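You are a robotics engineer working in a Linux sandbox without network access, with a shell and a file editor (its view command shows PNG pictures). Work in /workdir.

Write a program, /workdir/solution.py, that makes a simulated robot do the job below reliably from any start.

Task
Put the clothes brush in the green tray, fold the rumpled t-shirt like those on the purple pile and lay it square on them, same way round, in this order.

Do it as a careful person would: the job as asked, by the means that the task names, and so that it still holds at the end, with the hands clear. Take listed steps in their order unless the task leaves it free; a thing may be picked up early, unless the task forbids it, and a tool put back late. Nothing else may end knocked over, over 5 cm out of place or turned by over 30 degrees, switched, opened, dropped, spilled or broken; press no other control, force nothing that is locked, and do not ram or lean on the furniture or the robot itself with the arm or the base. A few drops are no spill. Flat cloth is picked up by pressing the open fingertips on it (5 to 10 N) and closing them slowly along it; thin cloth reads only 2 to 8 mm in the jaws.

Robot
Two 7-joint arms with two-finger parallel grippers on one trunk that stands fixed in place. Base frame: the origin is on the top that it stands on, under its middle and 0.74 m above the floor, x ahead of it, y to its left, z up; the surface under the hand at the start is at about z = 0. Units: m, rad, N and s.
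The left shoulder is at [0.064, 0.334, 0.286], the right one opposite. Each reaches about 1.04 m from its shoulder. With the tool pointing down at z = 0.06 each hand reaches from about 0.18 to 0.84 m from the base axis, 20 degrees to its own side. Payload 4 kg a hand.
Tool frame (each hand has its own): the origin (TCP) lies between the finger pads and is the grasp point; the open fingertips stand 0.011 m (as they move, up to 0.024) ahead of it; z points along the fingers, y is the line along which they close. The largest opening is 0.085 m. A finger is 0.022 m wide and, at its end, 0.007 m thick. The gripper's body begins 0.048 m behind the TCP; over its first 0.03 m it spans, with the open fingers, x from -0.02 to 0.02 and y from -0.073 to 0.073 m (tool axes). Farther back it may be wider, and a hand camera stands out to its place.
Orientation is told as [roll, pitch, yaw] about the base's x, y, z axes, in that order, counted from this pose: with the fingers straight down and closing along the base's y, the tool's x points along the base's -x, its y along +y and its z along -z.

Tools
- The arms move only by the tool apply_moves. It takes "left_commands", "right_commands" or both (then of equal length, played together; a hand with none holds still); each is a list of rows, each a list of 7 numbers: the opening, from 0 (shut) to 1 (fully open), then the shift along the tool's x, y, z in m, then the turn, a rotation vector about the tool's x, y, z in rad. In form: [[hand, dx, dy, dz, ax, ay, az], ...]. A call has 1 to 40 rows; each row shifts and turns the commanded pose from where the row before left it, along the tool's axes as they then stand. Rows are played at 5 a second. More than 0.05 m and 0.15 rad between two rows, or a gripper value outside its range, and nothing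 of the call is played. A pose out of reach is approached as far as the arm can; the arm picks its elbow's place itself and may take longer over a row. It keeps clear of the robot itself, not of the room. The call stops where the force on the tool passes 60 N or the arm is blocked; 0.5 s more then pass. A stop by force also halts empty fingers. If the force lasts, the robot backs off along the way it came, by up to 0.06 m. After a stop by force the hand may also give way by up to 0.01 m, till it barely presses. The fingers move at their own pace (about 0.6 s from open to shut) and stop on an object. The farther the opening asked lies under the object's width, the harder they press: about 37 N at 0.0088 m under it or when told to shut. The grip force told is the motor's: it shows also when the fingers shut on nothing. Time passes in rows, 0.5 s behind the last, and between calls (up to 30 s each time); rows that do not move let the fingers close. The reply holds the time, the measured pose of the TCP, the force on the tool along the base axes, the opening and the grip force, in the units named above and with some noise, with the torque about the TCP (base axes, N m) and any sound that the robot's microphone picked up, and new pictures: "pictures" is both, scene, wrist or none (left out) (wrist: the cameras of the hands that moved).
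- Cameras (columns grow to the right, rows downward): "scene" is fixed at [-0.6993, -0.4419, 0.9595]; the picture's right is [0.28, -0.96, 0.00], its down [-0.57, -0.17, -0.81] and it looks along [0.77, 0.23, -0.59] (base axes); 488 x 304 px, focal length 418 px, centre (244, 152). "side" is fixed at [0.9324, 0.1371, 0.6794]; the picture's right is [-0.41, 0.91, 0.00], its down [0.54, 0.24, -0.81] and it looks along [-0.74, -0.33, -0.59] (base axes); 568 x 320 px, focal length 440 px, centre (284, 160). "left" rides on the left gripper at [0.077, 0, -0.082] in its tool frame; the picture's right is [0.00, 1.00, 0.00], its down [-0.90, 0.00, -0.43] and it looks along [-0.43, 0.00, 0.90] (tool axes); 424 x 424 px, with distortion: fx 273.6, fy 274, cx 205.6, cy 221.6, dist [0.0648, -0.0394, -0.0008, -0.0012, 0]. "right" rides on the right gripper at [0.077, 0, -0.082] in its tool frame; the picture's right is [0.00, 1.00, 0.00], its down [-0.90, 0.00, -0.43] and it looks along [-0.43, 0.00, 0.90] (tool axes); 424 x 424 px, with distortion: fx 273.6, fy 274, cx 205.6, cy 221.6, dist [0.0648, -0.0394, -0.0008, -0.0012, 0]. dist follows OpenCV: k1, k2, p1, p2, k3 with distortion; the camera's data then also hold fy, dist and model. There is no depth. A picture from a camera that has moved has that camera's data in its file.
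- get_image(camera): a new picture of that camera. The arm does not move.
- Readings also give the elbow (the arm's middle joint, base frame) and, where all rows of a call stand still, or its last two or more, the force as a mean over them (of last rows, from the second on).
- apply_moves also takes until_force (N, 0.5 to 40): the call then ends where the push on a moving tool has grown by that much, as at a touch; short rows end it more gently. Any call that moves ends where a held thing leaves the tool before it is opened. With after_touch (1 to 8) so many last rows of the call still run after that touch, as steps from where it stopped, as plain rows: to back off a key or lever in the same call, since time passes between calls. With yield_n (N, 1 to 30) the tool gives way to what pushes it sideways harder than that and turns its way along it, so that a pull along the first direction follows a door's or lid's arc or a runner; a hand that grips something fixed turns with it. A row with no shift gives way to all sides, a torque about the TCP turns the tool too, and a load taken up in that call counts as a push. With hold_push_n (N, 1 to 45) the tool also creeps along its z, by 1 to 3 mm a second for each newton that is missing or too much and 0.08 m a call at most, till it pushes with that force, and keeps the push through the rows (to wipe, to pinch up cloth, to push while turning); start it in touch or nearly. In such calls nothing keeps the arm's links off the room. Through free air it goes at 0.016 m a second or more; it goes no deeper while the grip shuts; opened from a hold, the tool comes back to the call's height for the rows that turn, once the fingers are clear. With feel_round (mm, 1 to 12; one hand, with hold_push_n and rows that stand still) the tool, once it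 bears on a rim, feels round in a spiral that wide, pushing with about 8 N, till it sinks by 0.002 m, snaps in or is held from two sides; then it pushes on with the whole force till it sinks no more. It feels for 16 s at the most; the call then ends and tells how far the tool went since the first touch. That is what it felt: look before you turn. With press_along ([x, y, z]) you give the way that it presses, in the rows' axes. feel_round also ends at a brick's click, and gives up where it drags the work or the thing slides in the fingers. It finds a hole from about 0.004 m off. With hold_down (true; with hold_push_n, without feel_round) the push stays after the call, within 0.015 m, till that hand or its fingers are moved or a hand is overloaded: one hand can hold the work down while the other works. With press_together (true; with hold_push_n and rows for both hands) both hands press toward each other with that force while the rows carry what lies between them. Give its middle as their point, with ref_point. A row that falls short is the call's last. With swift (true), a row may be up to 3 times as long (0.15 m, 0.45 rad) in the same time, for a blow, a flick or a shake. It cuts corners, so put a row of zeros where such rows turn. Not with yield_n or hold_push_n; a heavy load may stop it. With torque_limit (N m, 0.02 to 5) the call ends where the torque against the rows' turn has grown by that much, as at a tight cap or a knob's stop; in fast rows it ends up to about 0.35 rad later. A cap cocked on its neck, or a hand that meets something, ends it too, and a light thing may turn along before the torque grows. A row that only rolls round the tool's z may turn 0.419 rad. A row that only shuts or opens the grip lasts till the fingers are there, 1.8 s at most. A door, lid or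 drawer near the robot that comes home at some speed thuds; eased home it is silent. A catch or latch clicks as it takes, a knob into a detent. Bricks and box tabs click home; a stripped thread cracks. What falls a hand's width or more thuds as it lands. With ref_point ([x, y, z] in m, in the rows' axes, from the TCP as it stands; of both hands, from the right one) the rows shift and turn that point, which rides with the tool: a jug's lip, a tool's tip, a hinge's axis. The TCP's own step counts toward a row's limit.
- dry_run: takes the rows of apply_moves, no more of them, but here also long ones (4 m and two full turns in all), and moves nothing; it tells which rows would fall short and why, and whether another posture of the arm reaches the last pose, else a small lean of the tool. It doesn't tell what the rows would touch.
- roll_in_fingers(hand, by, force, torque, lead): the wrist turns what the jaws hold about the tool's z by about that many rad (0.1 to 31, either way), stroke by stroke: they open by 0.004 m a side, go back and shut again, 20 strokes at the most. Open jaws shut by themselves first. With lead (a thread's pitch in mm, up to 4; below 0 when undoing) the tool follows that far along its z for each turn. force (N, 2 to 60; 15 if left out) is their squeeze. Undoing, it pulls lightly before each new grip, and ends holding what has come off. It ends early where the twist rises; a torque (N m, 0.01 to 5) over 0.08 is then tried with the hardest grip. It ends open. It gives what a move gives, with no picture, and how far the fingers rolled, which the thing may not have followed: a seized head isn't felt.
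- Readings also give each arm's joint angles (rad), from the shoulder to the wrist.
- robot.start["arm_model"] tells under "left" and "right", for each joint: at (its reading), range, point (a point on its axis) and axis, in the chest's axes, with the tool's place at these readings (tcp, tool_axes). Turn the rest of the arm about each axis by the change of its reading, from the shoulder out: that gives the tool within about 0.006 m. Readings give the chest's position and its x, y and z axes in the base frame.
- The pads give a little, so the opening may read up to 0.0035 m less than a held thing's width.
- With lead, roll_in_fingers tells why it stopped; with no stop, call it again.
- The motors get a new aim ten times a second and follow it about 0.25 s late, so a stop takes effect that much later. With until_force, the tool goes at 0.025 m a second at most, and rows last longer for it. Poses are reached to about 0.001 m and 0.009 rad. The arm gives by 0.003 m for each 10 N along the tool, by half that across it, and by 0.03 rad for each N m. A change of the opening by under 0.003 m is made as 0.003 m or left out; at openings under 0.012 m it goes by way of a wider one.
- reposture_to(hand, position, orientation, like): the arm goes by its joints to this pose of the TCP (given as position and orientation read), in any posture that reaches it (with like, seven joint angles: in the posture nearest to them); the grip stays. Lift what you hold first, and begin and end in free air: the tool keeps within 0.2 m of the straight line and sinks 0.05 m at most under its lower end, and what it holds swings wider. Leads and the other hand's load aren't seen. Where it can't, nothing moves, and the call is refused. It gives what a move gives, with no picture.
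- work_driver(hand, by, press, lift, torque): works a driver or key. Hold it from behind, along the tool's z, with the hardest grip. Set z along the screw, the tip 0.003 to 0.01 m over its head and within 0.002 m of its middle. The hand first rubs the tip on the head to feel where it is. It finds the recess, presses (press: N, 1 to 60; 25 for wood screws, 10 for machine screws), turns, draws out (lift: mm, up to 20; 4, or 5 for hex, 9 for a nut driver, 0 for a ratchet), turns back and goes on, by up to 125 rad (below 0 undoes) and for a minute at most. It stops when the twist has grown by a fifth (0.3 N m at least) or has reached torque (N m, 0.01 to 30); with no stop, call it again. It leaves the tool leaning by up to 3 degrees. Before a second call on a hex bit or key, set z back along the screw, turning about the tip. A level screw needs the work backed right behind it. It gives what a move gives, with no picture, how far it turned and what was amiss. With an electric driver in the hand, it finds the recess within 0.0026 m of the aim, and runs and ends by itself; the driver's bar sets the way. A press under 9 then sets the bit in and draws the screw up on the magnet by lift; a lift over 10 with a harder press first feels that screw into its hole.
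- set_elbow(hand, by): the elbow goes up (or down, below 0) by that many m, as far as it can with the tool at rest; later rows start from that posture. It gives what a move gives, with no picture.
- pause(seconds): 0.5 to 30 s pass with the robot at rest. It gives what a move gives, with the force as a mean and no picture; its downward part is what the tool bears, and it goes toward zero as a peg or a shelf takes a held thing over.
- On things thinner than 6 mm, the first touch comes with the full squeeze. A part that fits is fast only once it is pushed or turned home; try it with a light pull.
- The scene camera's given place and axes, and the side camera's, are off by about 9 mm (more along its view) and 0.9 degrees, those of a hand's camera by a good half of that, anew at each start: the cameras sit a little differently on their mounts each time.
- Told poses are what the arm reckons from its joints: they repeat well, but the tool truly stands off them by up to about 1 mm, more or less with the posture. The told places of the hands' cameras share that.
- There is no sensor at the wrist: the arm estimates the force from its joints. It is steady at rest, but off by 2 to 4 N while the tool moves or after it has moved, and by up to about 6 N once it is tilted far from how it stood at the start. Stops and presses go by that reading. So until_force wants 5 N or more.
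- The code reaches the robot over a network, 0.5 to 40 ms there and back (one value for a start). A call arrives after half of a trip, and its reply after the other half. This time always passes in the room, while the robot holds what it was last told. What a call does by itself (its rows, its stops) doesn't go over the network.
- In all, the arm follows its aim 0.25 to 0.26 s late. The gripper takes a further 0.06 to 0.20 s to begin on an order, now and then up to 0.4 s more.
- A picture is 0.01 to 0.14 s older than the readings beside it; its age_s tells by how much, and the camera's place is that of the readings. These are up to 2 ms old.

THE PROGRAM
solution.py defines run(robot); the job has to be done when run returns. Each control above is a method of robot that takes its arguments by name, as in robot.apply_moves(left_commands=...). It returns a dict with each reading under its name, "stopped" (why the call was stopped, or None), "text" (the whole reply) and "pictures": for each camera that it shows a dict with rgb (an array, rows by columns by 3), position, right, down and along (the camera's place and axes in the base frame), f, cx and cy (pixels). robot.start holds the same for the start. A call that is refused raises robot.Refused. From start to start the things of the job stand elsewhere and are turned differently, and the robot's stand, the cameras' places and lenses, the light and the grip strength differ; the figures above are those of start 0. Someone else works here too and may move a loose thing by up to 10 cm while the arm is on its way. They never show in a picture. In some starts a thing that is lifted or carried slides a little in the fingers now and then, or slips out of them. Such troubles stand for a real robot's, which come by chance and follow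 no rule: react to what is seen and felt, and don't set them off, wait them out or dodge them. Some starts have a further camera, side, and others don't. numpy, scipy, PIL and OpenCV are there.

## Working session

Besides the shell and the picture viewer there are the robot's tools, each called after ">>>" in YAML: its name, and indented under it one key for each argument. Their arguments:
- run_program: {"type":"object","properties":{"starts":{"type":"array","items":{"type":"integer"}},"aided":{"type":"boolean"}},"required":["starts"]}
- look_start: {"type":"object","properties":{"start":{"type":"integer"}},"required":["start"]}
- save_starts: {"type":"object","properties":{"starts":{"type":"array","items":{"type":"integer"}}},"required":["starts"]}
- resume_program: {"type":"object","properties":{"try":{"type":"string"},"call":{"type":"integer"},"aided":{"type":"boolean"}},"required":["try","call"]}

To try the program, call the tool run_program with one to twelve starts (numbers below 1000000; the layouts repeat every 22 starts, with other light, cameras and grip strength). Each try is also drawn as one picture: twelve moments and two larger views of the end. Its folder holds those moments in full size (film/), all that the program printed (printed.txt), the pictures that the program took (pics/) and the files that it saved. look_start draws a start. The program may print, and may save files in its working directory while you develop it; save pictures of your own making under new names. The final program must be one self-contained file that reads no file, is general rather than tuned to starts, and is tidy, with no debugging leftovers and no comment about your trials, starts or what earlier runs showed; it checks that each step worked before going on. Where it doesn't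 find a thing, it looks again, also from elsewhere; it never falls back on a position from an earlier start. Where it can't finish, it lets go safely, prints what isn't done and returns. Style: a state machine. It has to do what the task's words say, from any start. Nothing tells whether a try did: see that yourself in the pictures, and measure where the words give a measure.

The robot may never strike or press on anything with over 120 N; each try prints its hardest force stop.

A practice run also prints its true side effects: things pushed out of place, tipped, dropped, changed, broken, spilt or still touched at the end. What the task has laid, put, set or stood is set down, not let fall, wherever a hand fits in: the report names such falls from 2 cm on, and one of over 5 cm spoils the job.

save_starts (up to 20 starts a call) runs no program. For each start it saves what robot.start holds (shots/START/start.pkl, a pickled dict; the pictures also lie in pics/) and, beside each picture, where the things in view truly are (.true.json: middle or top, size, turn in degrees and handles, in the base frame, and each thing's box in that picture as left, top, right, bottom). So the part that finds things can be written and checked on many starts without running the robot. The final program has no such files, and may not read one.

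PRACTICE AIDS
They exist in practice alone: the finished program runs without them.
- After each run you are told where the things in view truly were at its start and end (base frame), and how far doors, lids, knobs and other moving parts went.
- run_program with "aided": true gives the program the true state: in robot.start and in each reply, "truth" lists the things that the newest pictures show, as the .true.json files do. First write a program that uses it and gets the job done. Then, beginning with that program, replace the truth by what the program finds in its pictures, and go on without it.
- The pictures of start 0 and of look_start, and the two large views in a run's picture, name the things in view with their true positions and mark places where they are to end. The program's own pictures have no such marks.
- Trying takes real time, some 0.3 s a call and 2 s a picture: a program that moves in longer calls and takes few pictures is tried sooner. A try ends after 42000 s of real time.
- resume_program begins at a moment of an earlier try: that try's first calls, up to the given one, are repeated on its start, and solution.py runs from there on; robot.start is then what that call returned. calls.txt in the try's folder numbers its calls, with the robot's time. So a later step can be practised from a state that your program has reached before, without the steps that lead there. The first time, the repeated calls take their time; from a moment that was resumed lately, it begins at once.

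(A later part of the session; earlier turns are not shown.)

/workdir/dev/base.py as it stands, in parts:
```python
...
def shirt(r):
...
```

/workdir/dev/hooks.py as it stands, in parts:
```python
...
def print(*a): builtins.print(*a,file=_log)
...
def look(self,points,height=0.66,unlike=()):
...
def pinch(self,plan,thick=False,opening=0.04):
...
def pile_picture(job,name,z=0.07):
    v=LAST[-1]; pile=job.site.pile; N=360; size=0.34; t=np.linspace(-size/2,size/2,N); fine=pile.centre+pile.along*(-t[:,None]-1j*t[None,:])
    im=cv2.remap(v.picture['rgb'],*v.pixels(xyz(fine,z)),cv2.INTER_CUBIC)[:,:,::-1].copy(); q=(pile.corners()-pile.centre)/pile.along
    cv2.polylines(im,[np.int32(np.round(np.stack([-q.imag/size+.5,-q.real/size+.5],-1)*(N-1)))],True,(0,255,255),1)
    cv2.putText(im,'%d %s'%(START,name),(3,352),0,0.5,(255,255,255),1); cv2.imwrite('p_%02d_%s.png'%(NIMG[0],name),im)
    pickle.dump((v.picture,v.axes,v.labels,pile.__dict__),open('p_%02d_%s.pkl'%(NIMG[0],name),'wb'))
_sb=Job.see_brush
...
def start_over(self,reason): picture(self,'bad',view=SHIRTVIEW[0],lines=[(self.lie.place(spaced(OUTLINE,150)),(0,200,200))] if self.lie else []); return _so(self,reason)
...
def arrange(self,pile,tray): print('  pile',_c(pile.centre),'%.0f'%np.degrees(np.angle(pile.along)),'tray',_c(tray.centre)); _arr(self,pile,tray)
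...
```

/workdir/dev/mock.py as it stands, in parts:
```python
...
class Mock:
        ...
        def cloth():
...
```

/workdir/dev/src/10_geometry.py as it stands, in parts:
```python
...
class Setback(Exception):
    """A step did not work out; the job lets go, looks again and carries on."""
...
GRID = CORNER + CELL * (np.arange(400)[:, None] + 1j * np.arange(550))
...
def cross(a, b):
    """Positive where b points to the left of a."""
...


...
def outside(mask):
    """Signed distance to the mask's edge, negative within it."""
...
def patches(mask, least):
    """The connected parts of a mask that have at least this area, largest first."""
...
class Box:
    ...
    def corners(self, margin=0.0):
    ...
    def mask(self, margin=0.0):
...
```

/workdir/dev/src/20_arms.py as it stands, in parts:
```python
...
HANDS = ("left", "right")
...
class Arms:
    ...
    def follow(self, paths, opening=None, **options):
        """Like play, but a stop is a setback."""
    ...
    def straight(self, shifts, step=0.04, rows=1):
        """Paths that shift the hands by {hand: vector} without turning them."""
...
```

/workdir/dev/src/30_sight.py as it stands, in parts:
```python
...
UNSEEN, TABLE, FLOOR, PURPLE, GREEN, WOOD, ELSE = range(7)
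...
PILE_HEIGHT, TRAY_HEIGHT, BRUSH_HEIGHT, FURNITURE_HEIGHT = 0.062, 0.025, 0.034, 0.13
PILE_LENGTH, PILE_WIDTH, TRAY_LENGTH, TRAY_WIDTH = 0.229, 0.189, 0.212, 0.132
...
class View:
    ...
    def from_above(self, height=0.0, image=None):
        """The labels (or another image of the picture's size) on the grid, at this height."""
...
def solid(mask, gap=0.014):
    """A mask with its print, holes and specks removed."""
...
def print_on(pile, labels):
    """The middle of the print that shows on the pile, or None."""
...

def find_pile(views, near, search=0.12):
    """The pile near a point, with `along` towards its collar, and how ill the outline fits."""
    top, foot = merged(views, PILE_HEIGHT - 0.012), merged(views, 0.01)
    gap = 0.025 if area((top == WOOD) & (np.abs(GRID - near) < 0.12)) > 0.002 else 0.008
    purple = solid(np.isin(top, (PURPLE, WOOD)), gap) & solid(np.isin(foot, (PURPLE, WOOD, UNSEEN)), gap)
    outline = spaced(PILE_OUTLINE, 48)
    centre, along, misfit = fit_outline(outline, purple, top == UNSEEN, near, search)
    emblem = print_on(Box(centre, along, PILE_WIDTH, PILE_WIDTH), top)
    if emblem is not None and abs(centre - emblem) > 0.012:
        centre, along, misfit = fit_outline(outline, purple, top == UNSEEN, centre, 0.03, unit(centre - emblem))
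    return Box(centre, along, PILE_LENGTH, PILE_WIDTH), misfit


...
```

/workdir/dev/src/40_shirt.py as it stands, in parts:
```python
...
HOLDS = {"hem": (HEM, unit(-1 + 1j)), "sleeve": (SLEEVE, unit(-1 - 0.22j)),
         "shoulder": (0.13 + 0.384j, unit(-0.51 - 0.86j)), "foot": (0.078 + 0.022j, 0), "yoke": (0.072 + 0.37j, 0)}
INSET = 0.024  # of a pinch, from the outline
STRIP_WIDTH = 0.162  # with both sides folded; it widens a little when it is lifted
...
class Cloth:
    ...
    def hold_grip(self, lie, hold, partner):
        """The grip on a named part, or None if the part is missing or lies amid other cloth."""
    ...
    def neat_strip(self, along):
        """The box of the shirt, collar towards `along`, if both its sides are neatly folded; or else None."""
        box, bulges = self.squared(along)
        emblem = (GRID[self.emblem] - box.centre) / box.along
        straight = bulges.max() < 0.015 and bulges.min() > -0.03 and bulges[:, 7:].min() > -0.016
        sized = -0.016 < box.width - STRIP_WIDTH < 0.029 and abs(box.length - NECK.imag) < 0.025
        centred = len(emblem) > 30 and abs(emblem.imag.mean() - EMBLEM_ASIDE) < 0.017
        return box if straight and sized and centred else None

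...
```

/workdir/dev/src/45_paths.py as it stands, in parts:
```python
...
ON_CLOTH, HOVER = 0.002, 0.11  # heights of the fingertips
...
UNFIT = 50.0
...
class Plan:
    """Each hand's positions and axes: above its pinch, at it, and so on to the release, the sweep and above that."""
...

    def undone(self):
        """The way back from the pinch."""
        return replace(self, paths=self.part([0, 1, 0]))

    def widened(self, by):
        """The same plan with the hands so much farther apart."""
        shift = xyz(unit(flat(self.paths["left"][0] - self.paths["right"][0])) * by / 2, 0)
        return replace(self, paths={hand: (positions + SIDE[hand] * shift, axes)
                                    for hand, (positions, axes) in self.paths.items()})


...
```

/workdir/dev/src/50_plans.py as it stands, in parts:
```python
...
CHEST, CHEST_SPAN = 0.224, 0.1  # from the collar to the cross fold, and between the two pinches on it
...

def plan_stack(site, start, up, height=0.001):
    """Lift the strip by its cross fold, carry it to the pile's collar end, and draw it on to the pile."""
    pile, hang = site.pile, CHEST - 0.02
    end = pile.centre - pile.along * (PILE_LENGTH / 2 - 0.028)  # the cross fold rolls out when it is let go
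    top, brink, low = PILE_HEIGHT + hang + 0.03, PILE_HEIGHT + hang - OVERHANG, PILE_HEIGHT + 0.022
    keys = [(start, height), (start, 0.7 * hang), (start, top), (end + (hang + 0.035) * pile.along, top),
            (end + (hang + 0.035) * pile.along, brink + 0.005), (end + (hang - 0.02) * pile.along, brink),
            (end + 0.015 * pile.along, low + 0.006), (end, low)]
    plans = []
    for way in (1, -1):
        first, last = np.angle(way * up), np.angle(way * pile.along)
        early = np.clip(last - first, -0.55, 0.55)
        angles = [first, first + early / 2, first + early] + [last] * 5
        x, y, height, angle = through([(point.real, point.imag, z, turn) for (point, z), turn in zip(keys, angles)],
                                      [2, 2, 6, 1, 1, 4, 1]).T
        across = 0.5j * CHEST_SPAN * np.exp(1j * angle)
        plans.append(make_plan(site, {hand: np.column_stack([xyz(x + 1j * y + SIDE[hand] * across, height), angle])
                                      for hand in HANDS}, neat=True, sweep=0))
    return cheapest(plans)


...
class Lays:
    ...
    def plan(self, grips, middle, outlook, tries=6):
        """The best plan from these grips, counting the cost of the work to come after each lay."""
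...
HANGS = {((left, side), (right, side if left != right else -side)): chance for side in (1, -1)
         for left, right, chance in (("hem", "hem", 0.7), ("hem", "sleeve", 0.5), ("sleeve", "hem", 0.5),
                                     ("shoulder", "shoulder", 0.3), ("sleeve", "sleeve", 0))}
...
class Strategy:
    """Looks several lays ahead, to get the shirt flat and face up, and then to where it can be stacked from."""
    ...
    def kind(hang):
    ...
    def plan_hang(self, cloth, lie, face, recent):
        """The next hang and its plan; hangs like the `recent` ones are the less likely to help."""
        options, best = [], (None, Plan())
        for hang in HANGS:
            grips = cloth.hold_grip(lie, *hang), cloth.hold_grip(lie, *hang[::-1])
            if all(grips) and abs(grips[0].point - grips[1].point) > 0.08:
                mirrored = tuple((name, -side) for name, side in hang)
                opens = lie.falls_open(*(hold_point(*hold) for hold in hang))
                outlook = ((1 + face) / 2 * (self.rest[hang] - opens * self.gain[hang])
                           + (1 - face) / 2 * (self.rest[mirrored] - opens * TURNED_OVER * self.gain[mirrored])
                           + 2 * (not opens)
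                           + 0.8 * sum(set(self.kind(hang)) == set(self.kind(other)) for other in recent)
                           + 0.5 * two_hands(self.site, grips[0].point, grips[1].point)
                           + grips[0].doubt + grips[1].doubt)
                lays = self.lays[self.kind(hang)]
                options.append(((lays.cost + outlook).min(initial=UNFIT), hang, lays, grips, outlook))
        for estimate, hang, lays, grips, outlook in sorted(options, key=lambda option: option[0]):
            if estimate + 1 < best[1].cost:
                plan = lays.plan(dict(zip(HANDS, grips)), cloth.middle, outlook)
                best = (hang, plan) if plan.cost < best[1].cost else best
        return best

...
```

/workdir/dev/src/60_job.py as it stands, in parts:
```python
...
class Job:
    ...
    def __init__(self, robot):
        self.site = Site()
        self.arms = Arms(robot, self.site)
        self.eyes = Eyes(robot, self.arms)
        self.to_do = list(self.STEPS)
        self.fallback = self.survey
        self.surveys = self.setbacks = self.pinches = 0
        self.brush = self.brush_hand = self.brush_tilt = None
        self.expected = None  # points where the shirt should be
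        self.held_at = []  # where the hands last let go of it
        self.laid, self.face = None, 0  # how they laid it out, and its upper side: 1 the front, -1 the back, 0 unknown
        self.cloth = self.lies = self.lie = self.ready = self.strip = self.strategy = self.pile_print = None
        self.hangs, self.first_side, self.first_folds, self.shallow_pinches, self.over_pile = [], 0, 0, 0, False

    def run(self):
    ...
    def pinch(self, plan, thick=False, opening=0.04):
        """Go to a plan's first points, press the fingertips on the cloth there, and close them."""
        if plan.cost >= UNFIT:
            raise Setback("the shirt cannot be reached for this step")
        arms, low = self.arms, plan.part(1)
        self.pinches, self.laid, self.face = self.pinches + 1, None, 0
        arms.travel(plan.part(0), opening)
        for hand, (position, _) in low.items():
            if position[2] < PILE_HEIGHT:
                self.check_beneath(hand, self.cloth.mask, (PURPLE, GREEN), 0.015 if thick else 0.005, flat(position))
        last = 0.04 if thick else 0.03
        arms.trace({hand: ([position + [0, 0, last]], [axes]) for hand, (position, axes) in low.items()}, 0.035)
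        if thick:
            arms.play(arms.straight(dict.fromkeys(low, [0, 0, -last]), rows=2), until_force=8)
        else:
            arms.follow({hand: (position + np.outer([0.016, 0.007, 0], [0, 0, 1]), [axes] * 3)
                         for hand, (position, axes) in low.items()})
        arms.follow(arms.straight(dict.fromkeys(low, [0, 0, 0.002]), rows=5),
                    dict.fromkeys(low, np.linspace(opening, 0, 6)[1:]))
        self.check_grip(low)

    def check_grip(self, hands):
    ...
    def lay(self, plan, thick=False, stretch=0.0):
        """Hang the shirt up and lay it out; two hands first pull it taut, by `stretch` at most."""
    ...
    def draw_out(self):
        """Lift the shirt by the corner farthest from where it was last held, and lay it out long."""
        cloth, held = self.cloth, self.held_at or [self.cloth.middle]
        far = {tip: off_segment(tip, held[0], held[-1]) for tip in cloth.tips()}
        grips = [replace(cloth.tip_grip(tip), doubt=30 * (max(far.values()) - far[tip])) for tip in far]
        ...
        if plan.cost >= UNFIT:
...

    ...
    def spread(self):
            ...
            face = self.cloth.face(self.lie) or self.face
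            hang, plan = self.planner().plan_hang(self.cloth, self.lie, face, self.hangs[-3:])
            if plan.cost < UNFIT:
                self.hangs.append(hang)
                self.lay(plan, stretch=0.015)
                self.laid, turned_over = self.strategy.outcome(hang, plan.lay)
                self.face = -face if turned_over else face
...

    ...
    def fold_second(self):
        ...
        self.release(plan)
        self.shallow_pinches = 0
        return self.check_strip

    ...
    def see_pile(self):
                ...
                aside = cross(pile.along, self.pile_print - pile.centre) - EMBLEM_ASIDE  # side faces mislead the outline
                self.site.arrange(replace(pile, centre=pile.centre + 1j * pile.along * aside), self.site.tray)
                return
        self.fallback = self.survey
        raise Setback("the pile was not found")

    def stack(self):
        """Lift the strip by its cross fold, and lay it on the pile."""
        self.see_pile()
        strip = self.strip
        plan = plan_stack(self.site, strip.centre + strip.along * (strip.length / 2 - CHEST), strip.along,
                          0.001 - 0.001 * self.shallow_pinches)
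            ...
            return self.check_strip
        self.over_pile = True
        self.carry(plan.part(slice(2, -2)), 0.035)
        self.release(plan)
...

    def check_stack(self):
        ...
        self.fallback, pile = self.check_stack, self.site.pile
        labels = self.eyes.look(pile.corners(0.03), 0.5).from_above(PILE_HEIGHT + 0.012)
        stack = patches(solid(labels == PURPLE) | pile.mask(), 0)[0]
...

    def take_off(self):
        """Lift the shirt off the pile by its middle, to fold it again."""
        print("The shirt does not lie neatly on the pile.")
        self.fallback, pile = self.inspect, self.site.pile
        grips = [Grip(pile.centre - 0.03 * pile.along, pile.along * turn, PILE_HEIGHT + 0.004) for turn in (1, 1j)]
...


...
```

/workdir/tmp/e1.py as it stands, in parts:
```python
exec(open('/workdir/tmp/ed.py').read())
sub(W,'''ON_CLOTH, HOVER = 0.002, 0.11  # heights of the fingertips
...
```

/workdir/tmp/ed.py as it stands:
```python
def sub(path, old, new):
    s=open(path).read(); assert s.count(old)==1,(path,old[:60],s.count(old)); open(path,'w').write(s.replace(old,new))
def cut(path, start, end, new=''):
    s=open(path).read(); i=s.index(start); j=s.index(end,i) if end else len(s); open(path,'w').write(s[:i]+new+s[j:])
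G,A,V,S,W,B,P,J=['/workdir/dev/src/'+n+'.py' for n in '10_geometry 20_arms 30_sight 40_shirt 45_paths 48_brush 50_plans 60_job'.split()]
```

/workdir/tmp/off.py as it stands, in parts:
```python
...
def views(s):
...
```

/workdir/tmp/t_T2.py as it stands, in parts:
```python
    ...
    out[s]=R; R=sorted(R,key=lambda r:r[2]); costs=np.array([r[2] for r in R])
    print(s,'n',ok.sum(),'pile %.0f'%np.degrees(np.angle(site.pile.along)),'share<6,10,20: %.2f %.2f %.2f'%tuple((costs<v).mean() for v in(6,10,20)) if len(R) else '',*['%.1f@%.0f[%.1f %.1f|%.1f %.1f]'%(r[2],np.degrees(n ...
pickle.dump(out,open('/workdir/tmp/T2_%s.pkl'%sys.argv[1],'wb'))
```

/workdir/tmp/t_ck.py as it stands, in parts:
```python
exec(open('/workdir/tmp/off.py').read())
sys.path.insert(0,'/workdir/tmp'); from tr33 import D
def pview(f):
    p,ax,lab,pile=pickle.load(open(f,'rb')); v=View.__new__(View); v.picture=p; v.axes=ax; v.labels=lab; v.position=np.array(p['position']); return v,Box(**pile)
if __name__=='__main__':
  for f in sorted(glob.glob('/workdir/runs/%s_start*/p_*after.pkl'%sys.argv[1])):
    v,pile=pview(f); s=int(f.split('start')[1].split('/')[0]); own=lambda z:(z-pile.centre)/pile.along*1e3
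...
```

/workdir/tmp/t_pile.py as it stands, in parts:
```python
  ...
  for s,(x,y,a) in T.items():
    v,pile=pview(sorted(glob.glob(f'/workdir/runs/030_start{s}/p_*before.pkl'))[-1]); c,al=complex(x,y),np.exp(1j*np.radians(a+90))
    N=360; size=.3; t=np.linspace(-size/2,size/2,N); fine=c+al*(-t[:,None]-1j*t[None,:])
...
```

```bash
cd /workdir && cat > tmp/e43.py <<'EOF'
exec(open('tmp/ed.py').read())
sub(S,'"foot": (0.078 + 0.022j, 0)','"foot": (0.07 + 0.022j, 0)')
sub(S,'EMBLEM_ASIDE) < 0.017','EMBLEM_ASIDE) < 0.011')
sub(S,'sized = -0.016 < box.width - STRIP_WIDTH < 0.029','sized = -0.019 < box.width - STRIP_WIDTH < 0.02')
cut(W,'    def undone(self):','    def widened(')
sub(P,'''        """The next hang and its plan; hangs like the `recent` ones are the less likely to help."""
        options, best = [], (None, Plan())
        for hang in HANGS:
            grips = cloth.hold_grip(lie, *hang), cloth.hold_grip(lie, *hang[::-1])
            if all(grips) and abs(grips[0].point - grips[1].point) > 0.08:
''','''        """The next hang and its plan; hangs like the `recent` ones are the less likely to help."""
        options, best = [], (None, Plan())
        for hang in HANGS:
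            grips = cloth.hold_grip(lie, *hang), cloth.hold_grip(lie, *hang[::-1])
            repeats = [set(self.kind(hang)) == set(self.kind(other)) for other in recent]
            if all(grips) and abs(grips[0].point - grips[1].point) > 0.08 and sum(repeats[-2:]) < 2:
''')
sub(P,'''                           + 2 * (not opens)
                           + 0.8 * sum(set(self.kind(hang)) == set(self.kind(other)) for other in recent)
''','''                           + 2 * (not opens) + 0.8 * sum(repeats[-3:]) + sum(repeats[-1:])
''')
sub(J,'face, self.hangs[-3:])','face, self.hangs)')
sub(J,'''                self.lay(plan, stretch=0.015)
''','''                self.lay(plan, stretch=0.004 if Strategy.kind(hang) == ("hem", "hem") else 0.015)
''')
sub(J,'''        cloth, held = self.cloth, self.held_at or [self.cloth.middle]
''','''        cloth, held, self.hangs = self.cloth, self.held_at or [self.cloth.middle], []
''')
sub(J,'''        arms.follow(arms.straight(dict.fromkeys(low, [0, 0, 0.002]), rows=5),
                    dict.fromkeys(low, np.linspace(opening, 0, 6)[1:]))
        self.check_grip(low)
''','''        self.stroke(low, 0.0, 0.002)
        self.check_grip(low)

    def stroke(self, hands, opening, rise):
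        """Move the fingers slowly along the cloth to this opening, while the hands rise so far."""
        self.arms.follow(self.arms.straight(dict.fromkeys(hands, [0, 0, rise]), rows=5),
                         {hand: np.linspace(self.arms.opening[hand], opening, 6)[1:] for hand in hands})
''')
cut(J,'''        plan = plan_stack(self.site, strip.centre''','''        self.over_pile = True
''','''        plan = plan_stack(self.site, strip.centre + strip.along * (strip.length / 2 - CHEST), strip.along)
        if plan.cost >= UNFIT:
            return self.start_over("the folded shirt cannot be reached")
        self.pinch(plan, opening=0.052)
        if not self.holds_all_layers():
            self.stroke(HANDS, 0.06, -0.0035)
            self.stroke(HANDS, 0.0, 0.002)
        if not self.holds_all_layers():
            raise Setback("only the top of the folded shirt is in the fingers")
''')
sub(J,'''    def stack(self):
''','''    def holds_all_layers(self):
        return min(map(self.arms.width, HANDS)) > 0.0042

    def stack(self):
''')
sub(P,'def plan_stack(site, start, up, height=0.001):','def plan_stack(site, start, up):')
sub(P,'keys = [(start, height), (start, 0.7','keys = [(start, ON_CLOTH / 2), (start, 0.7')
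sub(J,'''        self.shallow_pinches = 0
        return self.check_strip''','''        return self.check_strip''')
sub(J,'''        self.cloth = self.lies = self.lie = self.ready = self.strip = self.strategy = self.pile_print = None
        self.hangs, self.first_side, self.first_folds, self.shallow_pinches, self.over_pile = [], 0, 0, 0, False
''','''        self.cloth = self.lies = self.lie = self.ready = self.strip = self.strategy = None
        self.hangs, self.first_side, self.first_folds = [], 0, 0
        self.pile_print, self.pile_mask, self.over_pile = None, None, False
''')
sub(J,'''                self.site.arrange(replace(pile, centre=pile.centre + 1j * pile.along * aside), self.site.tray)
''','''                self.site.arrange(replace(pile, centre=pile.centre + 1j * pile.along * aside), self.site.tray)
                self.pile_mask = stack_in(views[0], pile) & pile.mask(0.03)
''')
cut(J,'''        labels = self.eyes.look(pile.corners(0.03), 0.5).from_above''','''    def take_off(''','''        view = self.eyes.look(pile.corners(0.03), 0.5)
        stack, emblem = stack_in(view, pile), print_on(pile, view.from_above(PILE_HEIGHT + 0.024))
        sticking_out = stack & ~pile.mask(0.016) & (outside(self.pile_mask) > 0.004)
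        width = np.ptp(np.quantile(cross(pile.along, GRID[stack]), [0.001, 0.999]))
        shift = np.inf if emblem is None else (emblem - self.pile_print) / pile.along
        if sticking_out.sum() < 5 and width < PILE_WIDTH + 0.025 and abs(shift) < 0.035 and abs(shift.imag) < 0.018:
            self.to_do = []
            return None
        print("The shirt does not lie neatly on the pile.")
        return self.take_off if self.pinches < self.MAX_PINCHES - 15 else None

''')
sub(J,'''        print("The shirt does not lie neatly on the pile.")
        self.fallback, pile = self.inspect''','''        self.fallback, pile = self.inspect''')
sub(V,'''def find_pile(''','''def stack_in(view, pile):
    """The silhouette of the pile and what lies on it, at the height of one more shirt."""
    return patches(solid(view.from_above(PILE_HEIGHT + 0.012) == PURPLE) & pile.mask(0.1) | pile.mask(-0.02), 0)[0]


def find_pile(''')
sub('/workdir/dev/hooks.py','pickle.dump((v.picture,v.axes,v.labels,pile.__dict__)','pickle.dump((dict(v.picture,position=v.position),v.axes,v.labels,pile.__dict__)')
EOF
python3 tmp/e43.py && cat > tmp/t_ck2.py <<'EOF'
import sys; sys.path.insert(0,'/workdir/tmp')
exec(open('/workdir/tmp/t_ck.py').read().split("if __name__")[0])
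for f in sorted(glob.glob('/workdir/runs/%s_start*/p_*after.pkl'%sys.argv[1])):
    view,pile=pview(f); b,_=pview([g for g in sorted(glob.glob(f[:f.rindex('/')]+'/p_*before.pkl')) if g<f][-1]); pm=stack_in(b,pile)&pile.mask(0.03); pp=print_on(pile,b.from_above(PILE_HEIGHT))
    stack, emblem = stack_in(view, pile), print_on(pile, view.from_above(PILE_HEIGHT + 0.024))
    so = stack & ~pile.mask(0.016) & (outside(pm) > 0.004); width = np.ptp(np.quantile(cross(pile.along, GRID[stack]), [0.001, 0.999])); sh=(emblem-pp)/pile.along
    print(f[14:26],'out',so.sum(),(stack & ~pile.mask(0.016)).sum(),'width %.0f'%(1e3*width),'pile %.0f'%(1e3*np.ptp(cross(pile.along,GRID[pm]))),'shift %.0f %.0f'%(1e3*sh.real,1e3*sh.imag),'same view',np.allclose(view.position,b.position,atol=0.01))
EOF
python3 tmp/t_ck2.py '03[23]'
```

```text
032_start155 out 0 0 width 188 pile 167 shift 5 2 same view True
032_start156 out 0 0 width 188 pile 170 shift 17 2 same view True
032_start158 out 0 0 width 202 pile 175 shift 5 -1 same view True
032_start161 out 9 9 width 196 pile 169 shift 10 -11 same view True
032_start162 out 0 0 width 193 pile 214 shift 13 1 same view True
032_start163 out 0 0 width 186 pile 200 shift 11 -12 same view True
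032_start164 out 17 17 width 201 pile 181 shift 2 3 same view True
032_start165 out 32 32 width 200 pile 176 shift 21 -4 same view True
032_start175 out 2 2 width 189 pile 174 shift 17 6 same view True
033_start176 out 2 2 width 208 pile 182 shift 17 -10 same view True
033_start182 out 0 0 width 185 pile 173 shift 5 -2 same view False
033_start188 out 0 0 width 184 pile 177 shift 9 -1 same view True
033_start189 out 0 0 width 171 pile 208 shift 24 -6 same view True
033_start190 out 0 0 width 195 pile 213 shift -0 8 same view True
033_start191 out 0 0 width 190 pile 171 shift 12 1 same view False
033_start192 out 2 2 width 205 pile 181 shift 17 -2 same view True
033_start193 out 32 32 width 202 pile 184 shift 19 -6 same view True
033_start194 out 0 0 width 194 pile 172 shift 9 -25 same view True
033_start195 out 0 0 width 186 pile 171 shift 1 -1 same view True
033_start196 out 0 0 width 199 pile 218 shift 11 -9 same view False
```

```bash
cd /workdir && ls dev dev/src tmp | head -200 && cat dev/build.sh && cat dev/v17.py && cat dev/mockall.sh && wc -l dev/src/*
```

```text
dev:
after.py
base.py
build.sh
exp.py
ff.py
hooks.py
kin.py
lg.sh
mock.py
mock0.py
mockall.sh
mont.py
pick.py
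rect.py
rr.py
seq.py
sol_021.py
src
src_031
src_032
src_033
src_old1
src_old2
src_old3
src_old4
v10.py
v11.py
v12.py
v13.py
v14.py
v15.py
v16.py
v17.py
vdbg.py
x2.py
x3.py
x4.py
x5.py
x6.py
x7.py
x8.py
x9.py
x_fold.py
xbase.py
xm.py
xr.py

dev/src:
10_geometry.py
20_arms.py
30_sight.py
40_shirt.py
45_paths.py
48_brush.py
50_plans.py
60_job.py

tmp:
T2_a.pkl
T2_b.pkl
a.png
b.png
big.pkl
big.py
c.png
c30.txt
cal.py
cal2.py
cal3.py
cal3_030.pkl
cal3_031.pkl
cal4.py
cal5.py
cal6.py
cal_030.pkl
cal_031.pkl
close.pkl
col.py
dbg.py
e.py
e1.py
e2.py
e3.py
e4.py
e40.py
e41.py
e42.py
e43.py
ed.py
elb.py
fit_new.pkl
fit_old.pkl
gw.py
kin0.py
kinds.pkl
m_start0
m_start1
m_start10
m_start11
m_start12
m_start13
m_start14
m_start15
m_start16
m_start17
m_start18
m_start19
m_start2
m_start20
m_start21
m_start3
m_start4
m_start5
m_start6
m_start7
m_start8
m_start9
map0.py
map1.py
map2.py
maps.pkl
o1.txt
o2.txt
off.py
ortho.py
pairs.py
s1.txt
s2.txt
sheet.py
sheet0.png
sheet1.png
sites_plain.pkl
state81.pkl
sv.py
t_T.py
t_T2.py
t_T3.py
t_T4.py
t_T5.py
t_af.py
t_balls.py
t_cf.py
t_cfit.py
t_ck.py
t_ck2.py
t_close.py
t_dec.py
t_f.py
t_fit.py
t_fl.py
t_flat.py
t_h.py
t_hang.py
t_hh.py
t_kin.py
t_kinds.py
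t_l3.py
t_lay.py
t_loss.py
t_pair.py
t_pile.py
t_pile2.py
t_plan.py
t_pw.py
t_r.py
t_reach.py
t_ready.py
t_rep.py
t_rs.py
t_site.py
t_sp.py
t_sq.py
t_st.py
t_strat.py
t_strat2.py
t_stuck.py
t_tall.py
t_tm.py
t_tpl.py
t_x2.py
tr33.py
v1.py
w
x.py
#!/bin/bash
# usage: build.sh [variant file]  -> dev build with hooks; build.sh final -> clean build
cd /workdir
if [ "$1" = final ]; then cat dev/src/*.py > solution.py; else cat dev/src/*.py dev/hooks.py $1 > solution.py; echo "finish_hooks()" >> solution.py; fi
python3 -m py_compile solution.py && wc -l solution.py
Job.MAX_PINCHES=34
#!/bin/bash
printf '%s\n' "$@" | xargs -P2 -n1 env OMP_NUM_THREADS=1 OPENBLAS_NUM_THREADS=1 python3 /workdir/dev/mock.py 2>&1 | cut -c1-400
   167 dev/src/10_geometry.py
   313 dev/src/20_arms.py
   332 dev/src/30_sight.py
   250 dev/src/40_shirt.py
   114 dev/src/45_paths.py
    34 dev/src/48_brush.py
   366 dev/src/50_plans.py
   469 dev/src/60_job.py
  2045 total
```

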